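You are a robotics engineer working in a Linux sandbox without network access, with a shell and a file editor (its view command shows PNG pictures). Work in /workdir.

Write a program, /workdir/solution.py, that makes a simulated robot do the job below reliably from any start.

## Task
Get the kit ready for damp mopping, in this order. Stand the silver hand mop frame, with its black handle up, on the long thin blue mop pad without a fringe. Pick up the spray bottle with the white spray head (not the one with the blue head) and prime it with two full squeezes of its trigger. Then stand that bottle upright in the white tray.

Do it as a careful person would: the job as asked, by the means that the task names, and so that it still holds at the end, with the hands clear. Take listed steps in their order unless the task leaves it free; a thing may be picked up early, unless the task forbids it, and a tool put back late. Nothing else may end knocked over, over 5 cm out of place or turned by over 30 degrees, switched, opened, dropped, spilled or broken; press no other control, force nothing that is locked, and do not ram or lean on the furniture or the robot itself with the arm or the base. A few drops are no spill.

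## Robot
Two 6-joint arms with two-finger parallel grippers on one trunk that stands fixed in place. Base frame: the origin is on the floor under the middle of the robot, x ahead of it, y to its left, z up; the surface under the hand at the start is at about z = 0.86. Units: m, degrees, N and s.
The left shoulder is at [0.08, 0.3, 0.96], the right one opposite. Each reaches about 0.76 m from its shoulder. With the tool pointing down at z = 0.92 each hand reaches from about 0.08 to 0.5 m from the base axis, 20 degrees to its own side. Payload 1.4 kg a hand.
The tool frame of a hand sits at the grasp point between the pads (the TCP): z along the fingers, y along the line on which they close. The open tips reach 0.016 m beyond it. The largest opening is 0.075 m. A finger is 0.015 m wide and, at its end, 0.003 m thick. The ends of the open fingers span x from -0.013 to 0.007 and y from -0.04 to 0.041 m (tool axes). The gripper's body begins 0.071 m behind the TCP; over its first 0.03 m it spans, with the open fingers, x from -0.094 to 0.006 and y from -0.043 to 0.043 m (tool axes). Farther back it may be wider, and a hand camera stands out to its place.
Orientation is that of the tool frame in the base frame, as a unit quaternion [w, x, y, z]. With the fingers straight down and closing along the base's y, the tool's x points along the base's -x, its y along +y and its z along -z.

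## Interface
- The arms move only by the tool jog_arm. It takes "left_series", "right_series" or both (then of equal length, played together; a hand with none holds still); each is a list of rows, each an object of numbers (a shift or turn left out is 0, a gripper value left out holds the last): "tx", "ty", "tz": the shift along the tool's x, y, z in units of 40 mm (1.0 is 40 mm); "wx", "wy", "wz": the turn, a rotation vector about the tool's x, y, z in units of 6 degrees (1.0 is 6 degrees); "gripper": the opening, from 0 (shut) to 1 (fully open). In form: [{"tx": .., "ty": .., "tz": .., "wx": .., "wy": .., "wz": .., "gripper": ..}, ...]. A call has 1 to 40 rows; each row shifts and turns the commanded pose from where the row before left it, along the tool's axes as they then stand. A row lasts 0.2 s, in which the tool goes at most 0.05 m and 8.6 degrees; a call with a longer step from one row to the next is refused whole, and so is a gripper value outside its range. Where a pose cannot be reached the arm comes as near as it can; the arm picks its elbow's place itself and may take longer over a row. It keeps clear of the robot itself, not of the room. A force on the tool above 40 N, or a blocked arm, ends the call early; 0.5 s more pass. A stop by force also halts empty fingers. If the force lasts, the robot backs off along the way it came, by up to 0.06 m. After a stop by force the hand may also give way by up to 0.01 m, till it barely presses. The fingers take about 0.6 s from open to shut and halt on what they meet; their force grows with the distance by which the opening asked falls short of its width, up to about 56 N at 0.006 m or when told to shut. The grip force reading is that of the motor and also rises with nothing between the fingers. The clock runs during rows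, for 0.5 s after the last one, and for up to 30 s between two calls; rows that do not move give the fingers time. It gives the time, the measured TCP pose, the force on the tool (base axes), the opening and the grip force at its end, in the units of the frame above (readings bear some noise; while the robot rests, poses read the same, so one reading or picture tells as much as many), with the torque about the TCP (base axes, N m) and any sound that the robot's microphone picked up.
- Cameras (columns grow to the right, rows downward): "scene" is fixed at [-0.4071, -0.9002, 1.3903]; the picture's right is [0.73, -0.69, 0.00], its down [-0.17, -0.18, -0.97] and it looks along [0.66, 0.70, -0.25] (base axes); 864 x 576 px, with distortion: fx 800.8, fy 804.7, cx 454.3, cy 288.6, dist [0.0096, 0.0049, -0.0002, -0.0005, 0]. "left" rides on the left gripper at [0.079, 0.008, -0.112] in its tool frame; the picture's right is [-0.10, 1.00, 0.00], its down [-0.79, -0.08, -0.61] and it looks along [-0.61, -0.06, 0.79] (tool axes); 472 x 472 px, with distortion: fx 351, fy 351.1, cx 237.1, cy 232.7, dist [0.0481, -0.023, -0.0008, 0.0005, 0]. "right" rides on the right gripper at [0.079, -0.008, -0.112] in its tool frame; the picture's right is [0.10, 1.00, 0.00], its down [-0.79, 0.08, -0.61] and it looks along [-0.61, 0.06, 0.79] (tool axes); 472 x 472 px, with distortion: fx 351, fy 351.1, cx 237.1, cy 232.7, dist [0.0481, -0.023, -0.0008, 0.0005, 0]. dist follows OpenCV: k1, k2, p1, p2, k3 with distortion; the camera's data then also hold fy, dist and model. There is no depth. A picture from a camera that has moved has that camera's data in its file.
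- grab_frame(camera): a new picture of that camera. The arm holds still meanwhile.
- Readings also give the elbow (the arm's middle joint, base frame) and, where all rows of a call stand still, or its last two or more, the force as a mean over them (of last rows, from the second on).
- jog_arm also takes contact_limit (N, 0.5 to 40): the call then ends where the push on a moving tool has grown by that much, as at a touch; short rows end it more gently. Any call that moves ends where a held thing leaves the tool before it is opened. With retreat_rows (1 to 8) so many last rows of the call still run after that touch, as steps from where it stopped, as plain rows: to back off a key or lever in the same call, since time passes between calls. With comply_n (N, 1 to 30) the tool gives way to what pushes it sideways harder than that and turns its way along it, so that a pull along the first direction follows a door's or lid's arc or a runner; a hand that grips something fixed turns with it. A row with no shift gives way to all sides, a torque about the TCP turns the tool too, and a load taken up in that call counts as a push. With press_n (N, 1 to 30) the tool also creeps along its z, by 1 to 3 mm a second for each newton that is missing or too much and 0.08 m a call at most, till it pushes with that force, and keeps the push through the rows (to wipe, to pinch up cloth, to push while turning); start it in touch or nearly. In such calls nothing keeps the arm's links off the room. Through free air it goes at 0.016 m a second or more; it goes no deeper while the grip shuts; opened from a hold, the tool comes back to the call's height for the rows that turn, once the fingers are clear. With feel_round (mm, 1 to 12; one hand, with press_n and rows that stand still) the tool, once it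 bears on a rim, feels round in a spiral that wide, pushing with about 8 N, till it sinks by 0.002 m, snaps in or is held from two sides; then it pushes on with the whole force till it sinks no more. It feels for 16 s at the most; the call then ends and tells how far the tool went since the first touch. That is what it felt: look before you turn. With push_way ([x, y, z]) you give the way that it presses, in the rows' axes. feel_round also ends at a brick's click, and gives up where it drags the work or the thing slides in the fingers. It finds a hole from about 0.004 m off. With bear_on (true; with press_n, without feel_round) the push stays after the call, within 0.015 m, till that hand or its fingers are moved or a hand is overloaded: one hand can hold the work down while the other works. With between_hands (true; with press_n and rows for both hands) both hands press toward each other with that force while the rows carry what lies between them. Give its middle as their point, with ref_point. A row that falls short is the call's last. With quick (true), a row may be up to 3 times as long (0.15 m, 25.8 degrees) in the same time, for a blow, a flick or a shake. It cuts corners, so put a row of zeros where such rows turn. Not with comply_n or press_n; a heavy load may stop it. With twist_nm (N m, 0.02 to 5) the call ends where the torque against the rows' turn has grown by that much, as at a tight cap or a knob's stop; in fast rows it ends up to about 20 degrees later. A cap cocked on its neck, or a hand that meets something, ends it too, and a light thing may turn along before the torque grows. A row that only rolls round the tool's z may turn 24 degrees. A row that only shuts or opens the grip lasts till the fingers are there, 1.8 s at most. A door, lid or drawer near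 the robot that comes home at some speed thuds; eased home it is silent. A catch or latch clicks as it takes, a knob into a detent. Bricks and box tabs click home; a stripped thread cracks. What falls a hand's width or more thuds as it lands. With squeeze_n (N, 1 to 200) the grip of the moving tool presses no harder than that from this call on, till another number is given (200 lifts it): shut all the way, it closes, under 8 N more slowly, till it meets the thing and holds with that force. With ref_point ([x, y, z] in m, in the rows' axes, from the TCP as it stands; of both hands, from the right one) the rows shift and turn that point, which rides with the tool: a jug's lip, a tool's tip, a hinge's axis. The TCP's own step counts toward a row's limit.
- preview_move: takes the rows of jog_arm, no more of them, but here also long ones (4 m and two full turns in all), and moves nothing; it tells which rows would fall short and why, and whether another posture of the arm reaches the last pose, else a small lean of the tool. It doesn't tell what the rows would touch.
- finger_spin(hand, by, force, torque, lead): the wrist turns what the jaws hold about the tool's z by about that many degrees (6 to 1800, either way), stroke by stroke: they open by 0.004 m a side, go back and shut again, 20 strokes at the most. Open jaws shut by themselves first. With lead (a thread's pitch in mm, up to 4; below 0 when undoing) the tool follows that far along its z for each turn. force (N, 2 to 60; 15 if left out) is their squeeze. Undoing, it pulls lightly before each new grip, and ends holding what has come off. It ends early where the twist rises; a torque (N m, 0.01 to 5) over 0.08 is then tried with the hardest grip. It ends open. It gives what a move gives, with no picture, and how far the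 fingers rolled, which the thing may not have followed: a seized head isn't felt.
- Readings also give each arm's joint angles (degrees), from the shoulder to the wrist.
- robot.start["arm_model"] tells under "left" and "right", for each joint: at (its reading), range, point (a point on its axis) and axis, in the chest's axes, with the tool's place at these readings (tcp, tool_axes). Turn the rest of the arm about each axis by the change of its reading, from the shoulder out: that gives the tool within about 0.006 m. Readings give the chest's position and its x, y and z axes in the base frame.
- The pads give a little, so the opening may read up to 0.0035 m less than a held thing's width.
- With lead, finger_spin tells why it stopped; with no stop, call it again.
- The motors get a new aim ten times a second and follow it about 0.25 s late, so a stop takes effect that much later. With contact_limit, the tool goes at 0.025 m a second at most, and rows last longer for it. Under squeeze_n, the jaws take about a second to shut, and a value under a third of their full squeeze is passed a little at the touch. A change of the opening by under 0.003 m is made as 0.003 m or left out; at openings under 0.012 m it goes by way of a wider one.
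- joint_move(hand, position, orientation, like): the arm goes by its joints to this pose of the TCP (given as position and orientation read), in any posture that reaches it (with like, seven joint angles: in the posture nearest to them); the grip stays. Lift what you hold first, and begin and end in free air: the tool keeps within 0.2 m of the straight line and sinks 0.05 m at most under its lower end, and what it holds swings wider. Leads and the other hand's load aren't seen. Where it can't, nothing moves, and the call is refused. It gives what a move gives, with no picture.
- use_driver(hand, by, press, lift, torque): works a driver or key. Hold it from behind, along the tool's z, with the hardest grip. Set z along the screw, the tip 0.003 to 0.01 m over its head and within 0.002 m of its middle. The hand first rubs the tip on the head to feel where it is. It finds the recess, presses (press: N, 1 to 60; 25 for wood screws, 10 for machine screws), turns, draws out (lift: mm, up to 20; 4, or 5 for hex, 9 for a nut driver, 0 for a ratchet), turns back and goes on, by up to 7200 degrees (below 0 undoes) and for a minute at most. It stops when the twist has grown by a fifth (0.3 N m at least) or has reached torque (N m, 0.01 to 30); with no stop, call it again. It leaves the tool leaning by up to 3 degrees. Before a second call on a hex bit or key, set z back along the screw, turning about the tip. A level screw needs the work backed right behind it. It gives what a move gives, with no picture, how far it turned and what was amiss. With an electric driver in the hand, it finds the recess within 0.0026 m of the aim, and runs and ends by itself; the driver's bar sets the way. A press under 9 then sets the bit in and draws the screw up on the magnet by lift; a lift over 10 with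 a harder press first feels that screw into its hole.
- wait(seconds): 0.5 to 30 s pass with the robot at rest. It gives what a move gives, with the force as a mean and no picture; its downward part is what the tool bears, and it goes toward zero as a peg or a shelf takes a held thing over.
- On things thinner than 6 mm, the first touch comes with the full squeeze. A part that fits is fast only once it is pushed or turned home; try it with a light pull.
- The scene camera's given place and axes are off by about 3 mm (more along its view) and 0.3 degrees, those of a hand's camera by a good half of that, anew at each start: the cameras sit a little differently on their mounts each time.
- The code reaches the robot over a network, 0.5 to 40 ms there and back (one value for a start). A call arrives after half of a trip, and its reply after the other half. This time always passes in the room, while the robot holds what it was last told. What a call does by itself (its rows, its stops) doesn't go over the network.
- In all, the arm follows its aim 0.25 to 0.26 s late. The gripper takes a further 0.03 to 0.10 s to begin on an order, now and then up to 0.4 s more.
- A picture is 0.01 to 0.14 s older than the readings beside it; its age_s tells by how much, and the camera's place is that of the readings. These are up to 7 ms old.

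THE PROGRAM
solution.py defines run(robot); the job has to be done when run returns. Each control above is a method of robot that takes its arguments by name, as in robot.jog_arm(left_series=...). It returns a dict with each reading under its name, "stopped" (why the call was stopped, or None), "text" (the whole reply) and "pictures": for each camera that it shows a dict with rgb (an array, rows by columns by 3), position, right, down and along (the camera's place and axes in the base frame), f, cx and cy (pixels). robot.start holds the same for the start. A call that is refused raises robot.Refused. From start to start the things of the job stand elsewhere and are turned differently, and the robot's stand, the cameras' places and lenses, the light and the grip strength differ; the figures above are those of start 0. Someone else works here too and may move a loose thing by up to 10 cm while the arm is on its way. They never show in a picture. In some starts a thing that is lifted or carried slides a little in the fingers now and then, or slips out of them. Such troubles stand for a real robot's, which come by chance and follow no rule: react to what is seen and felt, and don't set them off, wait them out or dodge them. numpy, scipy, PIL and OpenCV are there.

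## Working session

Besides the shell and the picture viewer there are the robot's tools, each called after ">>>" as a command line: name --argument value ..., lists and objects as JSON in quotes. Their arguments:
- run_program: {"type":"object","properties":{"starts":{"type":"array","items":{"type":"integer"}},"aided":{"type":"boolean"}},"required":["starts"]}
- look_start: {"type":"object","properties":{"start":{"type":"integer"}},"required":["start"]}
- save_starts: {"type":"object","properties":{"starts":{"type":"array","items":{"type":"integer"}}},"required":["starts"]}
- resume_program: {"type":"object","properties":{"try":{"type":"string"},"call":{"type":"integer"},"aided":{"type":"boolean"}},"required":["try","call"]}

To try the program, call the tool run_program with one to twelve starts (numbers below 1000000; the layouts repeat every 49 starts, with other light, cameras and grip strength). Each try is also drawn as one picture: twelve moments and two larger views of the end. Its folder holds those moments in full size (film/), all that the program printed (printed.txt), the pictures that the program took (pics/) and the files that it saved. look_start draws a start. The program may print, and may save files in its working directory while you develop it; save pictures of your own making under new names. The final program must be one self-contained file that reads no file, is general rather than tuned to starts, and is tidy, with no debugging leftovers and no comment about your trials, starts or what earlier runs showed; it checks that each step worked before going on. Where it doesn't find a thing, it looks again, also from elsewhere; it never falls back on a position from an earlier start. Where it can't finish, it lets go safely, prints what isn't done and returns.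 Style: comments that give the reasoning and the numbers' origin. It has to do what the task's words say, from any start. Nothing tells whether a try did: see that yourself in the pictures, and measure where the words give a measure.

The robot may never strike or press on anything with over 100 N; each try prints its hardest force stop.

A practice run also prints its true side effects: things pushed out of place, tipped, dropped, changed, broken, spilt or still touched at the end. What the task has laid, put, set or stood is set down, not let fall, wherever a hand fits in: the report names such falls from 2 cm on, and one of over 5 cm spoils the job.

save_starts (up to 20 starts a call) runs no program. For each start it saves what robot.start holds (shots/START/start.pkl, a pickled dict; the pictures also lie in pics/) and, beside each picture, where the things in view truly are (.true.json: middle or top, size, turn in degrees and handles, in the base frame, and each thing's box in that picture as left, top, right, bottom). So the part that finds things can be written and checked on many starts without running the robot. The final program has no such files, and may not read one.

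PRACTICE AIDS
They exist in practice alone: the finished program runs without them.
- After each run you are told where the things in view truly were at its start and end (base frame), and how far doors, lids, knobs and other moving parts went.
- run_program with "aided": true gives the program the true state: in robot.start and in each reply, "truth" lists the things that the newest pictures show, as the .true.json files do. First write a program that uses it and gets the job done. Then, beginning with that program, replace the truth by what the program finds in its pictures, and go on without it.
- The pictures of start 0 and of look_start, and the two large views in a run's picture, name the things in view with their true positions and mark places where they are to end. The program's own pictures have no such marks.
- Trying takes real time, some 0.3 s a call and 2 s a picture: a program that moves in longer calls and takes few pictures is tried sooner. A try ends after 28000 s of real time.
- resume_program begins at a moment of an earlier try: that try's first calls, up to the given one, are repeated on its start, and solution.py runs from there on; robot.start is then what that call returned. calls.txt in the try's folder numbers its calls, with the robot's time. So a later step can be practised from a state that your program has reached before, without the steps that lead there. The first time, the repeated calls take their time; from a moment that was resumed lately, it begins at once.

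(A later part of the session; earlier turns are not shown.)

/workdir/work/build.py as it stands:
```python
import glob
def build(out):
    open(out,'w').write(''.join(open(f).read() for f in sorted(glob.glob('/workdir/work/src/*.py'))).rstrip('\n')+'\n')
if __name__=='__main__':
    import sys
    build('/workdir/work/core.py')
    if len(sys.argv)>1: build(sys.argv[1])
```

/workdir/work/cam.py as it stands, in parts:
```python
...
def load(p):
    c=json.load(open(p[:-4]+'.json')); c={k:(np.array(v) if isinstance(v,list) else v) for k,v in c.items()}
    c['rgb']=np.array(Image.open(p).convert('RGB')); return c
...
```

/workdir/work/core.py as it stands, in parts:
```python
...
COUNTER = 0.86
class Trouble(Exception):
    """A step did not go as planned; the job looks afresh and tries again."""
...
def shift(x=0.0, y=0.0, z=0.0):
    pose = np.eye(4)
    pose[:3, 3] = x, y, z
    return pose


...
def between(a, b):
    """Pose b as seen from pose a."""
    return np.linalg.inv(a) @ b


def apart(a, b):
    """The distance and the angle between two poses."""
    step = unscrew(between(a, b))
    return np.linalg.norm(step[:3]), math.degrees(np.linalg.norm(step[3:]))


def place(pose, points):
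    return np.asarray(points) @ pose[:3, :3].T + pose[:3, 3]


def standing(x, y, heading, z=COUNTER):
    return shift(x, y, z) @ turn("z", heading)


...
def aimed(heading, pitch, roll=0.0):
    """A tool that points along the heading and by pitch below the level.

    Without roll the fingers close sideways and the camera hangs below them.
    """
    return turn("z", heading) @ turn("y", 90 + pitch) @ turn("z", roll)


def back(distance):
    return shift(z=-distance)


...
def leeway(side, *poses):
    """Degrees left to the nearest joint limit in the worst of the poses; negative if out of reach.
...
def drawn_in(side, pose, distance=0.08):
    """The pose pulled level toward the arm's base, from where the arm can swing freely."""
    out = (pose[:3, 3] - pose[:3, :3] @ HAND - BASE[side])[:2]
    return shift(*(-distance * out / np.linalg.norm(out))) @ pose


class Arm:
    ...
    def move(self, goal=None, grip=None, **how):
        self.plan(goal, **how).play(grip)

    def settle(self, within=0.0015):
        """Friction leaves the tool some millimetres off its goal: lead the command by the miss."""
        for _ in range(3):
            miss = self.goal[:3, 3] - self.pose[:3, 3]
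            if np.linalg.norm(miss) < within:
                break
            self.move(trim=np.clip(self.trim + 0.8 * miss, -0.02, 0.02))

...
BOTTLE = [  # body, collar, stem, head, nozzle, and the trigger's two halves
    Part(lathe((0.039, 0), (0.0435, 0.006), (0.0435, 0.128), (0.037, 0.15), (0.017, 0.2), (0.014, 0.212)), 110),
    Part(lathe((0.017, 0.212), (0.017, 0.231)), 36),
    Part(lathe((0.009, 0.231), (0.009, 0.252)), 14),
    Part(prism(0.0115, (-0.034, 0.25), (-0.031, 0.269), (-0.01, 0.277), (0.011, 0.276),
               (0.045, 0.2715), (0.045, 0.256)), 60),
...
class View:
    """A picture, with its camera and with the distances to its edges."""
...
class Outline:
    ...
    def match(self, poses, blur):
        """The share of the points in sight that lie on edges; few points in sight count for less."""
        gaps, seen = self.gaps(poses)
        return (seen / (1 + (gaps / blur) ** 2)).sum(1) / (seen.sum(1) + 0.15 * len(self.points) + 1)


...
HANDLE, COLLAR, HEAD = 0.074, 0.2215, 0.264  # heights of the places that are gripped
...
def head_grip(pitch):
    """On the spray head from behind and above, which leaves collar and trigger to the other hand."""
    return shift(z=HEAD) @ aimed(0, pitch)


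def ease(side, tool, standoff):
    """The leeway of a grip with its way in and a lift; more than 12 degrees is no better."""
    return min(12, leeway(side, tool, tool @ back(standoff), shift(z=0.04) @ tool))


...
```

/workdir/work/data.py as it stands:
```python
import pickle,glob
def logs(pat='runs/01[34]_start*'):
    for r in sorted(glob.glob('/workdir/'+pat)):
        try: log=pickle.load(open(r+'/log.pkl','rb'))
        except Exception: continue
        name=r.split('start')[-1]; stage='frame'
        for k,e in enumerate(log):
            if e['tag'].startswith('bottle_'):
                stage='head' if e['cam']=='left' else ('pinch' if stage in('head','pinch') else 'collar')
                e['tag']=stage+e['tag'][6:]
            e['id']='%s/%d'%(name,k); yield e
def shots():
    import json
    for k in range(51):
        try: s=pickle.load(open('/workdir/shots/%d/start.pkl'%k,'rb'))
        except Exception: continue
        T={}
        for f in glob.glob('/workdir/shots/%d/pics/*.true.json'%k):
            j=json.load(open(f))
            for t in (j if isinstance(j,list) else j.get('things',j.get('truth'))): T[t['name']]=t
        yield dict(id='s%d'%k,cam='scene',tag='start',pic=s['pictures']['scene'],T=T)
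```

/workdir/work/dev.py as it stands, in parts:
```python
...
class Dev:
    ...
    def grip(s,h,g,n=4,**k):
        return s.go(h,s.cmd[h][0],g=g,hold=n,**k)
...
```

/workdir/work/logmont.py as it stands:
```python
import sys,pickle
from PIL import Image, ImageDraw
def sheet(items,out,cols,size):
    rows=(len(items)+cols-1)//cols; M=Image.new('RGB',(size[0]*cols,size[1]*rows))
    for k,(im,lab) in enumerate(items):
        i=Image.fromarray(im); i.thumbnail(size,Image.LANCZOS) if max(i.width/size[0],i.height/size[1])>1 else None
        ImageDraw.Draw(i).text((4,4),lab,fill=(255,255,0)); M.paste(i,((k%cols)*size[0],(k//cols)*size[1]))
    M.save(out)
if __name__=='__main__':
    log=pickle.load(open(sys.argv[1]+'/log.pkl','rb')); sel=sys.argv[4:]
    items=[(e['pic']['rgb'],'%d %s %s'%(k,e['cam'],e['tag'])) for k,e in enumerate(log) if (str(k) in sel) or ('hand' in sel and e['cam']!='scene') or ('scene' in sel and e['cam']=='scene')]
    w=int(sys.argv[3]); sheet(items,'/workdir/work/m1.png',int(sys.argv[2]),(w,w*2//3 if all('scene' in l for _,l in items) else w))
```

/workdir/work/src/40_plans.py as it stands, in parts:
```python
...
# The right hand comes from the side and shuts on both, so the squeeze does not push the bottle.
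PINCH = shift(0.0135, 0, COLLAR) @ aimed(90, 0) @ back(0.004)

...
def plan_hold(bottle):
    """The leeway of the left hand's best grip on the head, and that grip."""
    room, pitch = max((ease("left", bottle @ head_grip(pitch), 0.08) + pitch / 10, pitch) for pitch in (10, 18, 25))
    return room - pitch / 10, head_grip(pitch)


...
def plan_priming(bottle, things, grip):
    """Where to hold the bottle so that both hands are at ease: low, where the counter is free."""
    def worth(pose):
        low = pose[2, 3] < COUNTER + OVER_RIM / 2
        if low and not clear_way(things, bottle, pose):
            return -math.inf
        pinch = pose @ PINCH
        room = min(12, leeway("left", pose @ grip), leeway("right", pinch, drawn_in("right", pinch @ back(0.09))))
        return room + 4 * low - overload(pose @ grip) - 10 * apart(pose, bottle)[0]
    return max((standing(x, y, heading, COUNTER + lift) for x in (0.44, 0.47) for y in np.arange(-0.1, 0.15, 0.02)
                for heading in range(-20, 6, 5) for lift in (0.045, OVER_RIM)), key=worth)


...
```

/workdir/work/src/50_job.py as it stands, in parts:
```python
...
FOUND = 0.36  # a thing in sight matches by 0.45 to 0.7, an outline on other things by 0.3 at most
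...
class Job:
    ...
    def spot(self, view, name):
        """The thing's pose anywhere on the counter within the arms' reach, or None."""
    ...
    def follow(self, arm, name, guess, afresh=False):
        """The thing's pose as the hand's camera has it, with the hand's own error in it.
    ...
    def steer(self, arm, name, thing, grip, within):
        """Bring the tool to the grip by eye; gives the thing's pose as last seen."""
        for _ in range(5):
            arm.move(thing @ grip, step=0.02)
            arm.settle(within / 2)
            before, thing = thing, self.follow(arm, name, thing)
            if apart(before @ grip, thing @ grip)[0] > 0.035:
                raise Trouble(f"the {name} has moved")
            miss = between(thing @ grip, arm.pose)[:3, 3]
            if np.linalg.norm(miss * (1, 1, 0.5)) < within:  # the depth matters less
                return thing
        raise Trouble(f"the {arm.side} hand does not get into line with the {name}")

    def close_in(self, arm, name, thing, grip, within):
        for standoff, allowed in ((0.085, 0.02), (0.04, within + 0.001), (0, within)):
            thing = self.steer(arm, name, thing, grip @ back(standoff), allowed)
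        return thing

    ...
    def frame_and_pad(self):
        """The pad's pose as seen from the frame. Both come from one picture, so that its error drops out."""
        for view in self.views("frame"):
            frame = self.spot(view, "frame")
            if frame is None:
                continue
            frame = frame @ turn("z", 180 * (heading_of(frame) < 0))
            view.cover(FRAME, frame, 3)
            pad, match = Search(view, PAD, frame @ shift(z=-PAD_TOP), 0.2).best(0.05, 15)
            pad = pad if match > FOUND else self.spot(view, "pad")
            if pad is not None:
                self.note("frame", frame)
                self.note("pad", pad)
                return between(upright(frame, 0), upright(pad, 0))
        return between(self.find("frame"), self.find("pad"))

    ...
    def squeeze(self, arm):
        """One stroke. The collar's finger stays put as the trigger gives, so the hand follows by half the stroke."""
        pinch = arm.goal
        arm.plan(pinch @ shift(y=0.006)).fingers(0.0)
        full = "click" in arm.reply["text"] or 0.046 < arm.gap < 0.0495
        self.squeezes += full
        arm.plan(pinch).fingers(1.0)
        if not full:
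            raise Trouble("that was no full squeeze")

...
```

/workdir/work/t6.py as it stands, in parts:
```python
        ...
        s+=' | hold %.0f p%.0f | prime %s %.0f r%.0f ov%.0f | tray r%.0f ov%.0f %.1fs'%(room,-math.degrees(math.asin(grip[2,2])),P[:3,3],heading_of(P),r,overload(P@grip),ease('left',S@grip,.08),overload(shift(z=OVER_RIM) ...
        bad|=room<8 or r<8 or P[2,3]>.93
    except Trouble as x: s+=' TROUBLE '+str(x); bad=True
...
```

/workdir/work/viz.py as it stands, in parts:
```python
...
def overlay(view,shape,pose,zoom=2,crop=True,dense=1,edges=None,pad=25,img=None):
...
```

View /workdir/work/m1.png

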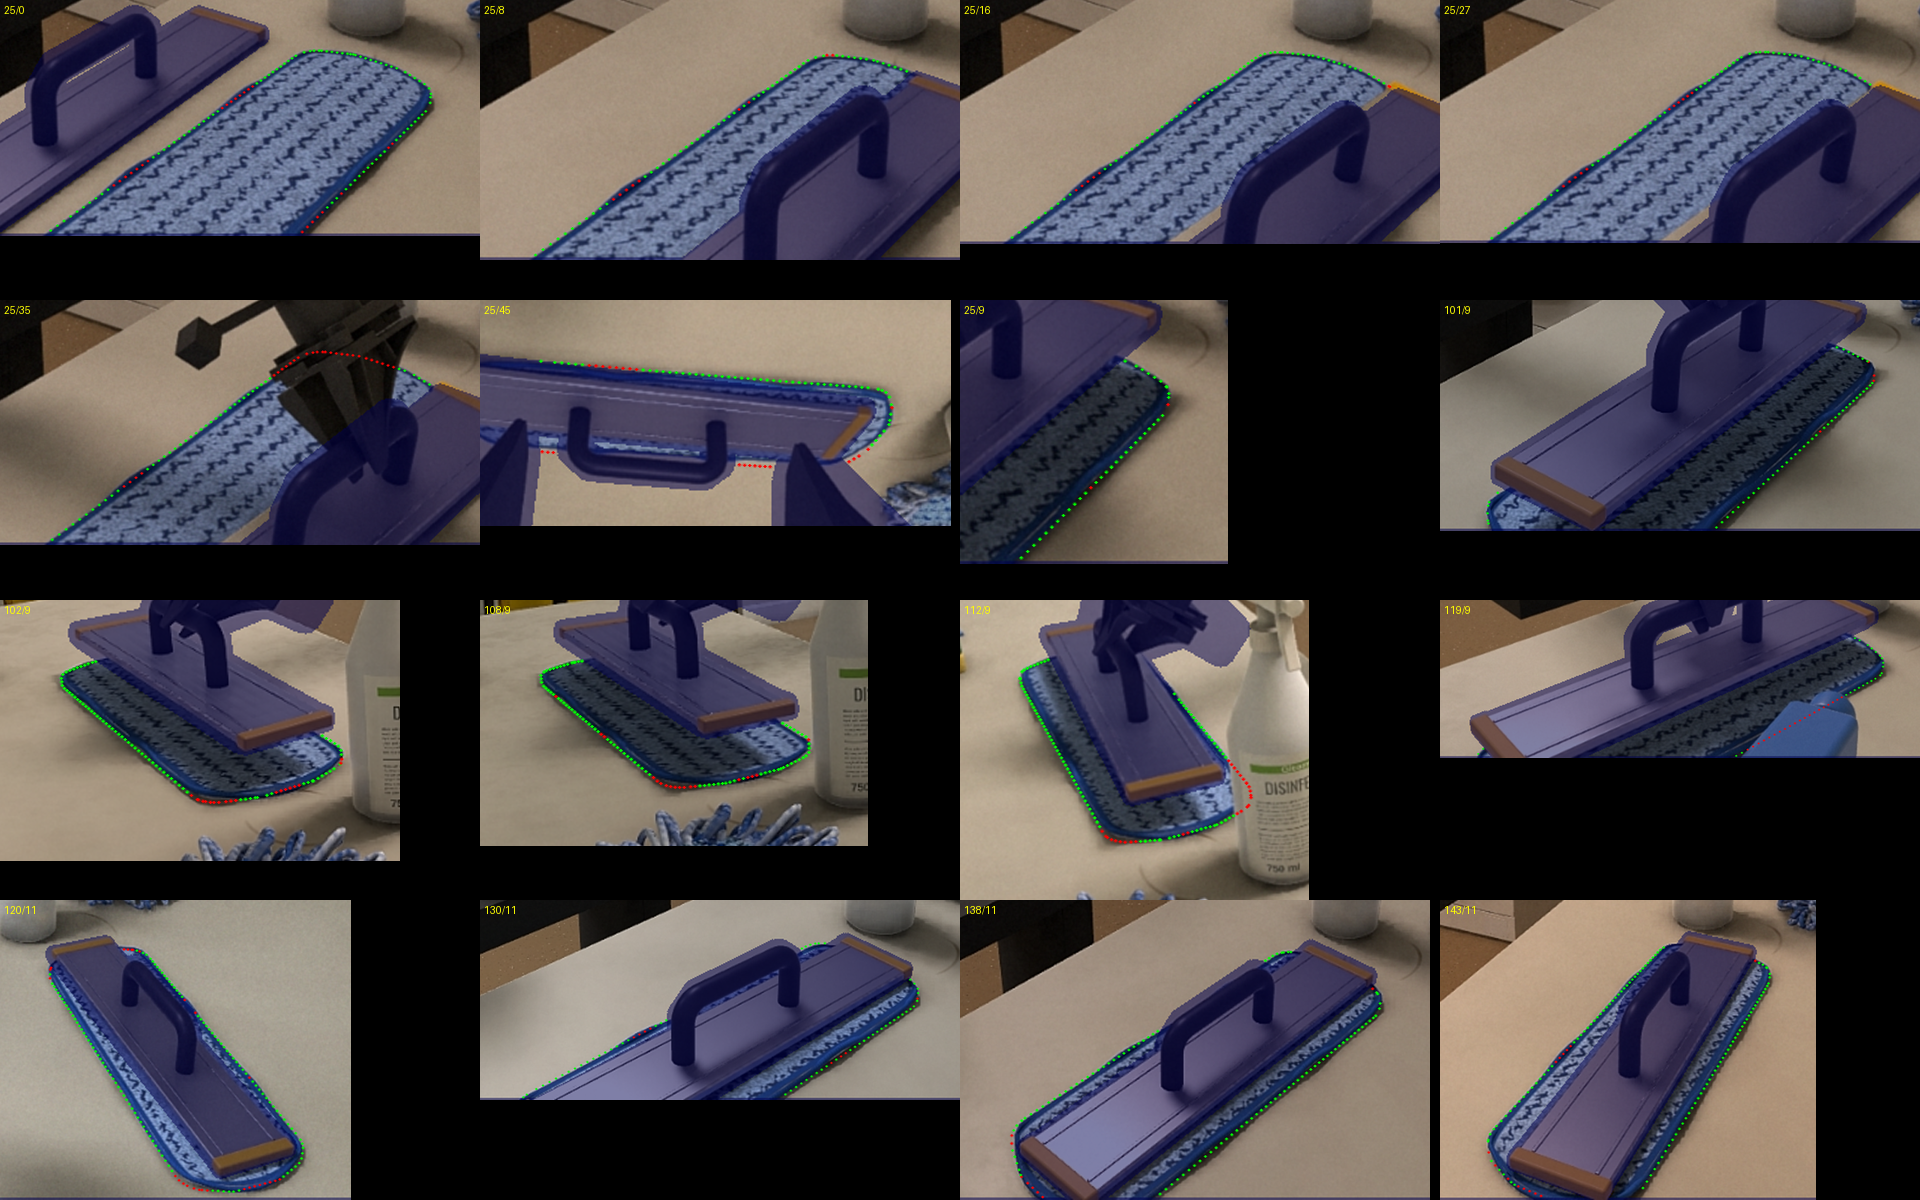

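```bash
cd /workdir; python3 - <<'E'
s=open('work/src/50_job.py').read()
s=s.replace('''            pad = pad if match > FOUND else self.spot(view, "pad")
''','''            if match < FOUND or np.linalg.norm((pad - frame)[:2, 3]) > 0.06:
                pad = self.spot(view, "pad")
''')
open('work/src/50_job.py','w').write(s)
E
python3 work/build.py
```

```text
(no output)
```

>>> run_program --starts '[25]' --aided true

```text
start 25: the program ran to its end; ended at 870 s after 625 calls; force stops 0; side effects: none; picture: runs/018_start25/film.png
truly, at the start (base frame, m): hand mop frame middle [0.44, -0.26, 0.902], turned -90.0 degrees; damp mop pad middle [0.6, -0.26, 0.865], its own corners [[0.539, -0.061, 0.865], [0.526, -0.454, 0.865], [0.661, -0.459, 0.865], [0.674, -0.066, 0.865]], 100% lying open; disinfectant spray bottle middle [0.55, 0.06, 0.975], turned -90.0 degrees; trigger middle [0.55, 0.097, 1.094], turned to -0.0 degrees (shut 0.0, open 20.0); soaking tray middle [0.476, 0.389, 0.895], turned -167.0 degrees; high absorbency mop pad middle [0.75, 0.32, 0.871], its own corners [[0.673, 0.517, 0.871], [0.687, 0.118, 0.871], [0.827, 0.123, 0.871], [0.813, 0.522, 0.871]], 100% lying open; glove drawer middle [0.54, -0.507, 0.719], slid to 0.0 (shut 0.0, open 0.4); spray head middle [0.55, 0.071, 1.011], turned -90.0 degrees
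truly, at the end (base frame, m): hand mop frame middle [0.599, -0.261, 0.912], turned -92.0 degrees; damp mop pad middle [0.6, -0.261, 0.865], its own corners [[0.539, -0.061, 0.865], [0.526, -0.455, 0.865], [0.66, -0.46, 0.865], [0.674, -0.066, 0.865]], 100% lying open; disinfectant spray bottle middle [0.468, 0.376, 0.979], turned 166.0 degrees; trigger middle [0.504, 0.366, 1.098], turned to -0.0 degrees (shut 0.0, open 20.0); soaking tray middle [0.476, 0.389, 0.895], turned -167.0 degrees; spray head middle [0.479, 0.373, 1.015], turned 166.0 degrees
truly, parts that move: trigger turns from 0 (shut) to 20 (open) degrees: -0 at the start, -0 to 20 on the way, -0 at the end; glove drawer slides from 0 (shut) to 400 (open) mm: 0 at the start, 0 to 0 on the way, 0 at the end; brush drawer slides from 0 (shut) to 400 (open) mm: 0 at the start, 0 to 0 on the way, 0 at the end
Priming: the right hand does not get into line with the bottle
Priming: the right hand does not get into line with the bottle
Priming: the right hand does not get into line with the bottle
Priming: the right hand does not get into line with the bottle
Looking again, since the trigger does not go home
Priming: the right hand does not get into line with the bottle
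Priming: the right hand does not get into line with the bottle
Priming: the right hand does not get into line with the bottle
Priming: the right hand does not get into line with the bottle
Looking again, since the trigger does not go home
While clearing the left hand: the left hand cannot reach [0.57 0.08 1.22]
While clearing the left hand: the left hand cannot reach [0.57 0.08 1.22]
Priming: the right hand does not get into line with the bottle
Priming: the right hand does not get into line with the bottle
Priming: the right hand does not get into line with the bottle
Priming: the right hand does not get into line with the bottle
Looking again, since the trigger does not go home
Done: the frame stands on the pad, and the primed bottle in the tray.
```

```bash
cd /workdir; cat runs/018_start25/dev.txt | cut -c1-150 | tail -n +18 | head -130
```

```text
   steer r 15 miss [ 0.5 -0.8 -0.8] 0.3 trim [ 5. -2.  0.] lead 4 gap 0.0749
    shut r 0.0211 60.1
   take r 16 miss [ 1.9 -0.7 -0.1] 0.5 trim [ 5. -2.  0.] lead 3 gap 0.0211
   carry_frame r 17 miss [ 2.  -1.9  6.5] 0.9 trim [ 5. -2.  0.] lead 35 gap 0.0211
      TRUE frame [ 0.597 -0.26   0.907] hd 87 lean 0
    see 6 s frame 0.49 [-11.4   9.9  -9.8] hd 86 lean 1
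    see 6 s pad 0.53 [  2.6 -11.5  -1.3] hd 88 lean 0
    see 7 r frame 0.45 [-3.1  2.3  2.4] hd 88 lean 3
   put_down r 27 miss [ 2.5  1.6 -2.7] 0.3 trim [0. 0. 0.] lead 4 gap 0.0634
   rest r 28 miss [ 0.7 -1.  -2.2] 0.5 trim [0. 0. 0.] lead 3 gap 0.0634
seat_frame call 28 t 55.1
      TRUE frame [ 0.599 -0.261  0.87 ] hd 88 lean 0
    see 8 s frame 0.54 [ 0.598 -0.259  0.861] hd 88 lean 1
    see 8 s pad 0.60 [ 1.8 -2.4 -0.4] hd 88 lean 1
serve_bottle call 29 t 55.1
    see 9 s tray 0.51 [0.479 0.387 0.856] hd 103 lean 0
    see 10 s bottle 0.54 [0.554 0.055 0.859] hd 91 lean 0
    see 10 s bottle 0.54 [ 0.1 -0.2 -0.7] hd 91 lean 0
pick_up_bottle call 31 t 55.1
turn_bottle call 31 t 55.1
    see 11 r bottle 0.58 [10.8 13.2 -1.2] hd 89 lean 1
    see 12 r bottle 0.58 [-1.3  2.5  1.7] hd 89 lean 1
   steer r 35 miss [-2.1 -1.8  2.1] 0.7 trim [0. 0. 0.] lead 3 gap 0.0595
    see 13 r bottle 0.54 [-1.5 -0.3 -0.3] hd 89 lean 1
   steer r 38 miss [-0.3 -0.4  1.1] 0.8 trim [ 3.  1. -2.] lead 4 gap 0.0595
    see 14 r bottle 0.55 [-1.2 -1.4  0.1] hd 88 lean 2
   steer r 41 miss [ 0.2  0.5 -0.3] 0.3 trim [ 4.  1. -5.] lead 6 gap 0.0595
    shut r 0.0317 60.0
   take r 42 miss [0.7 0.8 0.3] 0.5 trim [ 4.  1. -5.] lead 6 gap 0.0317
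   put_down r 46 miss [ 1.9  0.9 -7.8] 1.4 trim [0. 0. 0.] lead 8 gap 0.0637
      TRUE bottle [0.555 0.074 0.86 ] hd 1 lean 0
    see 15 r bottle 0.49 [-2.4  3.2  0.1] hd 0 lean 2
   rest r 48 miss [ 0.  0. -3.] 0.3 trim [0. 0. 0.] lead 3 gap 0.0637
    see 16 l bottle 0.59 [ 2.3  3.7 -5.4] hd 0 lean 3
    see 17 l bottle 0.52 [3.  4.3 3.3] hd -1 lean 4
   steer l 52 miss [-0.9  0.6  1.1] 0.8 trim [0. 0. 0.] lead 2 gap 0.0601
    see 18 l bottle 0.53 [-2.5 -0.8  1.2] hd 1 lean 4
   steer l 55 miss [-1.5  1.1 -0.4] 0.2 trim [ 2. -1. -1.] lead 4 gap 0.0601
    see 19 l bottle 0.45 [-2.7  1.3  1.8] hd -1 lean 3
   steer l 58 miss [-1.2 -0.4 -0.5] 0.4 trim [ 3. -0. -0.] lead 4 gap 0.0601
    shut l 0.0229 59.6
   take l 59 miss [-0.3  0.5  0.1] 0.4 trim [ 3. -0. -0.] lead 3 gap 0.0229
prime call 59 t 112.7
      TRUE bottle [0.467 0.078 0.9  ] hd -5 lean 1
    see 20 r bottle 0.56 [ 4.7  3.  -2. ] hd -9 lean 0
    see 21 r bottle 0.51 [-1.1  1.8  1.2] hd -9 lean 1
   steer r 64 miss [-2.8 -1.7  0.8] 0.3 trim [0. 0. 0.] lead 3 gap 0.0746
    see 22 r bottle 0.49 [-2.  -1.5 -0.1] hd -8 lean 0
   steer r 67 miss [-1.  -0.7  0.7] 0.3 trim [ 2.  1. -2.] lead 5 gap 0.0746
      TRUE bottle [0.469 0.082 0.9  ] hd -3 lean 1
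    see 23 r bottle 0.44 [-0.8  2.6 -0.3] hd -6 lean 1
    see 23 r bottle 0.44 [-0.7  5.6  1.1] hd -9 lean 1
      TRUE bottle [0.471 0.09  0.901] hd -3 lean 2
    see 24 r bottle 0.44 [1.1 5.  1.6] hd -7 lean 0
      TRUE bottle [0.474 0.098 0.906] hd -1 lean 3
    see 25 r bottle 0.44 [0.2 5.5 4. ] hd -5 lean 1
      TRUE bottle [0.478 0.101 0.91 ] hd -1 lean 3
    see 26 r bottle 0.44 [0.8 5.2 4.4] hd -4 lean 2
      TRUE bottle [0.483 0.106 0.915] hd 1 lean 3
    see 27 r bottle 0.47 [0.8 5.6 7. ] hd -2 lean 3
  X steer Trouble('the right hand does not get into line with the bottle')
   withdraw r 92 miss [-0.6 -0.3 -2. ] 0.3 trim [0. 0. 0.] lead 2 gap 0.0746
      TRUE bottle [0.473 0.081 0.912] hd -3 lean 2
    see 28 r bottle 0.52 [ 4.8  4.9 -2.1] hd -9 lean 2
    see 29 r bottle 0.52 [-1.3 -0.1  0.2] hd -8 lean 2
   steer r 97 miss [-4.4 -2.6 -0.3] 0.3 trim [0. 0. 0.] lead 5 gap 0.0746
    see 30 r bottle 0.48 [-1.7 -0.6  0.2] hd -7 lean 1
   steer r 100 miss [-0.7  0.3  0.6] 0.4 trim [ 4.  2. -1.] lead 5 gap 0.0746
      TRUE bottle [0.474 0.087 0.912] hd -2 lean 2
    see 31 r bottle 0.44 [-0.1  4.6  1.2] hd -6 lean 1
    see 31 r bottle 0.44 [-0.1  4.8  1.4] hd -6 lean 1
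      TRUE bottle [0.478 0.097 0.912] hd -1 lean 3
    see 32 r bottle 0.45 [0.9 7.8 0.1] hd -6 lean 2
      TRUE bottle [0.479 0.114 0.912] hd 0 lean 4
    see 33 r bottle 0.47 [ 0.6  9.2 -0.9] hd -4 lean 2
      TRUE bottle [0.48  0.12  0.914] hd 1 lean 4
    see 34 r bottle 0.46 [0.2 5.9 1.9] hd -4 lean 3
      TRUE bottle [0.481 0.124 0.917] hd 2 lean 5
    see 35 r bottle 0.48 [-0.7  5.2  4. ] hd -4 lean 3
  X steer Trouble('the right hand does not get into line with the bottle')
   withdraw r 128 miss [ 0.4 -0.2 -2.8] 0.4 trim [0. 0. 0.] lead 3 gap 0.0746
      TRUE bottle [0.463 0.077 0.91 ] hd -5 lean 2
    see 36 r bottle 0.54 [ 4.   2.4 -2.2] hd -10 lean 1
    see 37 r bottle 0.52 [-1.2  1.   0.7] hd -9 lean 1
   steer r 133 miss [-4.2 -3.  -1.2] 0.3 trim [0. 0. 0.] lead 5 gap 0.0746
    see 38 r bottle 0.52 [-1.5 -1.3 -0.2] hd -8 lean 1
   steer r 136 miss [-0.1 -0.1 -0. ] 0.3 trim [4. 3. 0.] lead 5 gap 0.0746
      TRUE bottle [0.468 0.087 0.91 ] hd -3 lean 2
    see 39 r bottle 0.45 [0.9 9.2 2.3] hd -7 lean 1
      TRUE bottle [0.471 0.091 0.912] hd -2 lean 2
    see 40 r bottle 0.44 [2.7 4.2 2.5] hd -5 lean 2
    see 40 r bottle 0.44 [2.7 4.4 2.6] hd -5 lean 2
      TRUE bottle [0.478 0.095 0.915] hd -1 lean 3
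    see 41 r bottle 0.46 [2.9 4.9 4.1] hd -2 lean 2
      TRUE bottle [0.486 0.101 0.919] hd 0 lean 4
    see 42 r bottle 0.43 [3.2 5.5 4.5] hd -1 lean 3
    see 42 r bottle 0.43 [3.2 5.6 4.6] hd -1 lean 3
      TRUE bottle [0.492 0.108 0.922] hd 2 lean 5
    see 43 r bottle 0.45 [2.3 4.9 3.1] hd -1 lean 4
  X steer Trouble('the right hand does not get into line with the bottle')
   withdraw r 164 miss [ 1.  -0.3 -0.2] 0.5 trim [0. 0. 0.] lead 1 gap 0.0746
      TRUE bottle [0.477 0.08  0.916] hd -3 lean 3
    see 44 r bottle 0.53 [ 4.6  5.3 -2.5] hd -9 lean 3
    see 45 r bottle 0.52 [-1.4 -1.2  0. ] hd -7 lean 3
   steer r 169 miss [-5.  -1.1 -2.1] 0.6 trim [0. 0. 0.] lead 6 gap 0.0746
    see 46 r bottle 0.50 [-1.8  0.6  0.7] hd -7 lean 2
   steer r 172 miss [-0.3 -0.  -1.1] 0.1 trim [ 4.  2. -2.] lead 5 gap 0.0746
      TRUE bottle [0.48  0.089 0.915] hd -2 lean 3
    see 47 r bottle 0.46 [ 0.2  5.3 -1.1] hd -5 lean 3
      TRUE bottle [0.48  0.095 0.914] hd -1 lean 3
    see 48 r bottle 0.46 [ 0.6  5.7 -0.1] hd -6 lean 3
      TRUE bottle [0.48  0.109 0.914] hd -0 lean 4
    see 49 r bottle 0.46 [ 0.   7.1 -1.6] hd -5 lean 3
      TRUE bottle [0.481 0.119 0.914] hd 1 lean 4
    see 50 r bottle 0.47 [0.6 9.3 1.6] hd -4 lean 3
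      TRUE bottle [0.483 0.13  0.914] hd 3 lean 5
    see 51 r bottle 0.44 [1.3 8.3 0.5] hd -2 lean 3
  X steer Trouble('the right hand does not get into line with the bottle')
   withdraw r 200 miss [ 1.   2.4 -3. ] 0.6 trim [0. 0. 0.] lead 4 gap 0.0746
  X prime Trouble('the trigger does not go home')
  X serve_bottle Trouble('the trigger does not go home')
clear_hands call 201 t 283.0
   withdraw r 204 miss [ 1.   2.2 -2.7] 0.6 trim [0. 0. 0.] lead 4 gap 0.0746
   put_down l 209 miss [ 3.9 -1.5 -2.2] 0.4 trim [0. 0. 0.] lead 5 gap 0.064
   withdraw l 212 miss [-0.2  0.2  1.6] 0.6 trim [0. 0. 0.] lead 2 gap 0.0749
serve_bottle call 212 t 306.6
      TRUE bottle [0.567 0.071 0.86 ] hd 2 lean 0
    see 52 l tray 0.57 [0.476 0.383 0.855] hd 100 lean 1
    see 53 r bottle 0.50 [0.56  0.055 0.844] hd 42 lean 2
    see 53 r bottle 0.55 [ -1.1  -2.  -14.8] hd 5 lean 2
```

```bash
cd /workdir; grep -n -E "shut|squeeze|heard|^prime|steer r .*" runs/018_start25/dev.txt | tail -14 | cut -c1-160; ls runs/018_start25/film; python3 - <<'E'
import sys; sys.path.insert(0,'work')
from core import *
import pickle, viz
from logmont import sheet
log=pickle.load(open('runs/018_start25/log.pkl','rb'))
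it=[]
for k in (22,23,27):
    e=log[k]; v=View(e['pic']); im=viz.overlay(v,BOTTLE,e['fits'][-1][1],zoom=1.4,crop=False); it.append((im,str(k)))
    print(between(e['fits'][-1][1],e['L'])[:3].round(3))
sheet(it,'work/m1.png',3,(660,660))
E
```

```text
317:   steer r 518 miss [-3.6 -0.6  0.6] 0.4 trim [0. 0. 0.] lead 4 gap 0.0746
319:   steer r 521 miss [-0.8  0.3 -0.2] 0.5 trim [2. 1. 1.] lead 3 gap 0.0746
324:   steer r 529 miss [ 0.9 -0.4 -1.3] 0.4 trim [0. 4. 4.] lead 7 gap 0.0746
325:    ! 530 None ['heard: click']
326:    shut r 0.0491 59.5
327:   squeeze r 531 miss [ 4.1 -1.8 -3.5] 1.8 trim [0. 4. 4.] lead 11 gap 0.0749
359:    shut l 0.0231 60.3
361:prime call 587 t 777.9
365:   steer r 592 miss [-3.4 -0.3 -0.8] 0.4 trim [0. 0. 0.] lead 4 gap 0.0749
367:   steer r 595 miss [-0.5  0.3 -0.8] 0.2 trim [ 2.  2. -1.] lead 3 gap 0.0749
370:   steer r 598 miss [ 1.  -0.6  0.2] 0.3 trim [ 1.  4. -1.] lead 4 gap 0.0749
371:    ! 599 None ['heard: click']
372:    shut r 0.0494 59.8
373:   squeeze r 600 miss [ 1.8  0.6 -0.2] 0.7 trim [ 1.  4. -1.] lead 3 gap 0.0749
00_0s.png
01_32s.png
02_58s.png
03_105s.png
04_155s.png
05_220s.png
06_316s.png
07_443s.png
08_560s.png
09_659s.png
10_771s.png
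11_870s.png
[[-0.353 -0.048  0.935  0.001]
 [ 0.02   0.998  0.059 -0.005]
 [-0.936  0.04  -0.351  0.266]]
[[-0.361 -0.064  0.93   0.003]
 [ 0.036  0.996  0.083 -0.011]
 [-0.932  0.064 -0.357  0.264]]
[[-0.39   0.049  0.919  0.   ]
 [ 0.044  0.998 -0.034 -0.032]
 [-0.92   0.027 -0.392  0.248]]
```

View /workdir/work/m1.png

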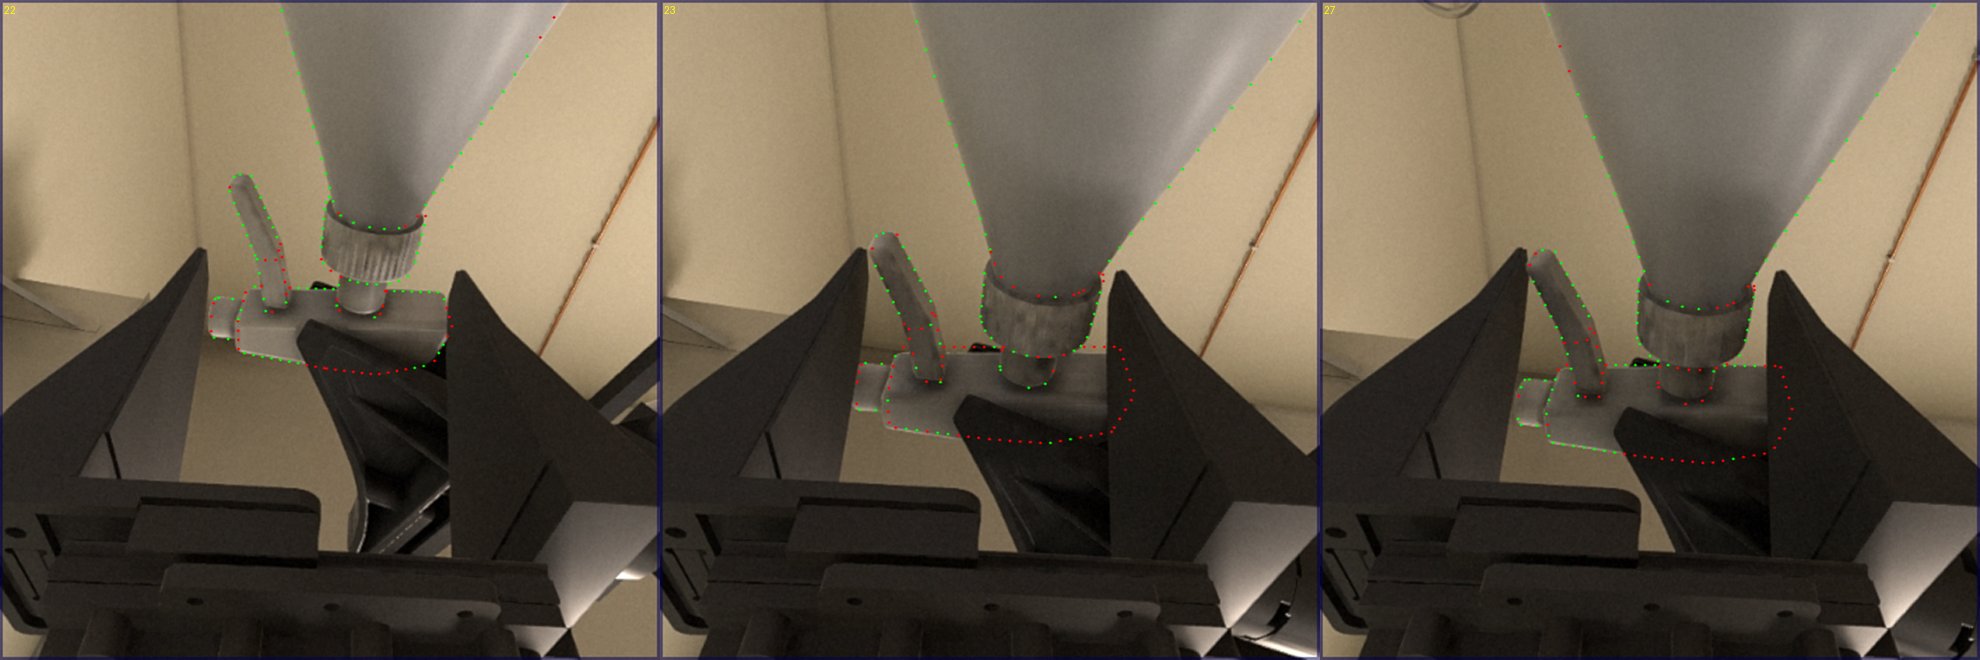

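```bash
cd /workdir; python3 - <<'E'
import sys; sys.path.insert(0,'work')
from core import *
from scipy.optimize import linprog
def fing(gap):
    f=[(x,y,0.016) for x in(-.008,.007) for y in(0,.003)]+[(-.013,0,.003),(-.013,.005,.003)]+[(x,y,-.062) for x in(-.085,.006) for y in(0,.028)]
    return [np.add(f,(0,gap/2,0))*(1,s,1) for s in(-1,1)]+[np.array(list(itertools.product((-.094,.006),(-.06,.06),(-.068,-.1))))]
rng=np.random.default_rng(0); U=rng.normal(size=(20000,3)); U/=np.linalg.norm(U,axis=1)[:,None]
def dist(A,B): return ((B@U.T).min(0)-(A@U.T).max(0)).max()
HB=[p.corners for p in BOTTLE]
print('cols: right tilt up 0,8,15,20 ; each (open, shut) clearance to left hand')
for lx in(0,.008):
 for p in(10,18,25,32,40):
  for bk in(.004,.008):
    s='lx %.3f p%d back%.3f'%(lx,p,bk)
    L=[place(shift(lx,0,.264)@aimed(0,p),c) for c in fing(.023)]
    for t in(0,8,15,20):
        o=[]
        for x,g in((.0135,.075),(.007,.048)):
            R=[place(shift(x,0,.2215)@aimed(90,-t)@back(bk),c) for c in fing(g)]
            o.append(1000*min(dist(a,b) for a in L for b in R))
        s+=' | %3.0f %3.0f'%tuple(o)
    print(s)
for t in(0,8,15,20):
    R=[place(shift(.0135,0,.2215)@aimed(90,-t)@back(.006),c) for c in fing(.075)]
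    print('tilt',t,'to bottle parts',[round(1000*min(dist(a,b) for b in R)) for a in HB])
    P=shift(0.0135, 0, COLLAR) @ aimed(90, -t) @ back(0.006)
    for a in(-20,-10,0):
        print('  ',a,[round(leeway('right',(Q:=standing(.45,y,a,COUNTER+.045)@P),Q@back(.09),drawn_in('right',Q@back(.09)))) for y in(-.1,-.05,0,.05,.1,.15)])
for p in(18,25,32,40):
    print('p',p)
    for x in(.44,.48,.52,.56): print('  ',x,[round(max(ease('left',standing(x,y,a)@head_grip(p),.08) for a in(-20,-10,0))) for y in(-.1,-.05,0,.05,.1,.15)], 'over tray',round(max(leeway('left',standing(x,.33,a,COUNTER+.1)@head_grip(p)) for a in(-30,0,30))))
E
```

```text
cols: right tilt up 0,8,15,20 ; each (open, shut) clearance to left hand
lx 0.000 p10 back0.004 |  -7  -6 |   0   1 |   7   7 |  11  10
lx 0.000 p10 back0.008 |  -4  -3 |   3   4 |  10  10 |  14  13
lx 0.000 p18 back0.004 |  -3  -3 |   4   4 |  10   9 |  13  12
lx 0.000 p18 back0.008 |  -1  -1 |   7   7 |  13  12 |  16  15
lx 0.000 p25 back0.004 |  -1  -2 |   6   5 |  11  10 |  15  14
lx 0.000 p25 back0.008 |   2   1 |   9   8 |  14  12 |  18  16
lx 0.000 p32 back0.004 |   1   0 |   8   6 |  14  12 |  17  14
lx 0.000 p32 back0.008 |   4   3 |  11   9 |  17  14 |  20  17
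lx 0.000 p40 back0.004 |   3   1 |  11   8 |  17  13 |  19  16
lx 0.000 p40 back0.008 |   6   4 |  14  11 |  19  16 |  22  18
lx 0.008 p10 back0.004 |  -7  -7 |   0   0 |   7   7 |  11  11
lx 0.008 p10 back0.008 |  -5  -4 |   3   3 |  10  10 |  14  14
lx 0.008 p18 back0.004 |  -3  -3 |   5   4 |  11  10 |  14  13
lx 0.008 p18 back0.008 |  -1  -1 |   8   7 |  14  13 |  17  14
lx 0.008 p25 back0.004 |  -0  -1 |   7   6 |  13  12 |  18  13
lx 0.008 p25 back0.008 |   2   2 |  10   9 |  16  13 |  20  15
lx 0.008 p32 back0.004 |  -1   2 |  10   8 |  17  12 |  20  14
lx 0.008 p32 back0.008 |   2   4 |  13  11 |  20  14 |  23  15
lx 0.008 p40 back0.004 |   2   4 |  15   9 |  20  12 |  24  14
lx 0.008 p40 back0.008 |   4   6 |  17  11 |  23  14 |  26  16
tilt 0 to bottle parts [10, 6, 15, -1, 9, 12, 5]
   -20 [9, 18, 27, 30, 28, 25]
   -10 [-2, 6, 14, 22, 26, 23]
   0 [-110, -111, 3, 10, 17, 20]
tilt 8 to bottle parts [10, 7, 15, 3, 14, 12, 4]
   -20 [3, 19, 27, 32, 30, 27]
   -10 [-55, -7, 16, 23, 28, 25]
   0 [-88, -64, -20, 9, 18, 22]
tilt 15 to bottle parts [10, 7, 15, 6, 16, 12, 4]
   -20 [-29, -6, 7, 14, 18, 20]
   -10 [-62, -35, -13, 0, 9, 14]
   0 [-82, -64, -41, -20, -5, 5]
tilt 20 to bottle parts [10, 7, 15, 8, 18, 12, 4]
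   -20 [-44, -25, -11, -3, 2, 6]
   -10 [-66, -47, -29, -16, -7, -1]
   0 [-80, -66, -49, -33, -20, -9]
p 18
   0.44 [12, 12, 12, 12, 12, 12] over tray 25
   0.48 [12, 12, 12, 12, 12, 12] over tray 23
   0.52 [8, 12, 12, 12, 12, 12] over tray 21
   0.56 [-90, 10, 12, 12, 12, 12] over tray 17
p 25
   0.44 [10, 12, 12, 12, 12, 12] over tray 21
   0.48 [3, 12, 12, 12, 12, 12] over tray 19
   0.52 [-90, 8, 12, 12, 12, 12] over tray 16
   0.56 [-90, -90, 8, 12, 12, 12] over tray 11
p 32
   0.44 [-90, 10, 12, 12, 12, 12] over tray 17
   0.48 [-90, 2, 12, 12, 12, 12] over tray 14
   0.52 [-90, -90, 5, 12, 12, 12] over tray 9
   0.56 [-90, -90, -90, 1, 9, 12] over tray -90
p 40
   0.44 [-90, -90, 8, 12, 12, 12] over tray 10
   0.48 [-90, -90, -90, 8, 12, 12] over tray 2
   0.52 [-90, -90, -90, -90, 6, 10] over tray -90
   0.56 [-90, -90, -90, -90, -90, -90] over tray -90
```

```bash
cd /workdir; python3 - <<'E'
s=open('work/src/40_plans.py').read()
s=s.replace('''PINCH = shift(0.0135, 0, COLLAR) @ aimed(90, 0) @ back(0.004)''','''# It points 10 degrees up, which keeps the broad roots of its fingers 0.008 m below the left hand's.
PINCH = shift(0.015, 0, 0.22) @ aimed(90, -10) @ back(0.006)''')
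s=s.replace('''    """The leeway of the left hand's best grip on the head, and that grip."""
    room, pitch = max((ease("left", bottle @ head_grip(pitch), 0.08) + pitch / 10, pitch) for pitch in (10, 18, 25))
    return room - pitch / 10, head_grip(pitch)''','''    """The left hand's best grip on the head, after its leeway. Flat grips crowd the right hand and count for less."""
    room, pitch = max((ease("left", bottle @ head_grip(pitch), 0.08) - (25 - pitch) / 3, pitch) for pitch in (15, 20, 25))
    return room, head_grip(pitch)''')
s=s.replace("for heading in range(-20, 6, 5) for lift","for heading in range(-25, 1, 5) for lift").replace("for x in (0.44, 0.47)","for x in (0.42, 0.44, 0.47)").replace("np.arange(-0.1, 0.15, 0.02)","np.arange(-0.1, 0.19, 0.02)")
s=s.replace('leeway("right", pinch, drawn_in','leeway("right", pinch, pinch @ back(0.09), drawn_in')
open('work/src/40_plans.py','w').write(s)
s=open('work/src/50_job.py').read()
s=s.replace('''        for _ in range(5):
            arm.move(thing @ grip, step=0.02)
            arm.settle(within / 2)
            before, thing = thing, self.follow(arm, name, thing)
            if apart(before @ grip, thing @ grip)[0] > 0.035:
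                raise Trouble(f"the {name} has moved")
''','''        first = thing @ grip
        for _ in range(5):
            arm.move(thing @ grip, step=0.02)
            arm.settle(within / 2)
            thing = self.follow(arm, name, thing)
            if apart(first, thing @ grip)[0] > 0.01 + within:
                raise Trouble(f"the {name} has moved, or the hand pushes it")
''').replace("shift(y=0.006)","shift(y=0.007)").replace("((0.085, 0.02),","((0.085, 0.025),")
open('work/src/50_job.py','w').write(s)
E
python3 work/build.py; sed -i "s/bad|=room<8 or r<8 or P\[2,3\]>.93/bad|=room<8 or r<9 or P[2,3]>.93 or overload(P@grip)>0/" work/t6.py; OMP_NUM_THREADS=1 python3 work/t6.py 0
cat > work/rep.py <<'E'
import sys,glob,re,pickle
sys.path.insert(0,'/workdir/work')
import numpy as np
for r in sorted(glob.glob('/workdir/runs/%s_start*'%sys.argv[1])):
    L=open(r+'/dev.txt').read().split('\n')
    sc={}
    for l in L:
        m=re.match(r'\s+see \d+ (\w) (\w+) ([\d.]+)',l)
        if m: sc.setdefault(m[1]+m[2][0],[]).append(float(m[3]))
    ev=[l.strip()[:110] for l in L if (l.strip().startswith('!') and 'click' not in l) or l.strip().startswith('X') and l.split()[1] in('seat_frame','serve_bottle','steer','squeeze')]
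    print(r.split('/')[-1],L[-2][4:],'clicks',sum('click' in l for l in L),'gaps',[l.split()[2] for l in L if 'shut' in l],{k:min(v) for k,v in sc.items()})
    for e in ev: print('     ',e)
E
```

```text
s0 B [0.55 0.06] h12 | r sl 5 r12 far15 -> [0.55 0.06] -5 | hold 12 p25 | prime [0.47 0.06 0.91] -5 r12 ov0 | tray r12 ov0 0.3s
s1 B [0.6  0.01] h12 | r sl 10 r12 far14 -> [0.54 0.07] 0 | hold 12 p25 | prime [0.47 0.06 0.91] -10 r20 ov0 | tray r12 ov0 0.5s
s17 B [ 0.55 -0.04] h12 | r sl 15 r12 far14 -> [ 0.49 -0.02] 0 | hold 10 p20 | prime [ 0.42 -0.04  0.91] -20 r21 ov3 | tray r12 ov0 0.3s
s21 B [ 0.55 -0.14] h12 | r sl 20 r6 far6 -> [ 0.49 -0.06] 0 | hold 9 p15 | prime [ 0.44 -0.02  0.95] -10 r13 ov0 | tray r12 ov0 0.4s
s33 B [ 0.55 -0.04] h7 | r sl 15 r12 far14 -> [ 0.47 -0.04] 0 | hold 10 p20 | prime [ 0.42 -0.04  0.91] -20 r21 ov3 | tray r12 ov0 0.3s
```

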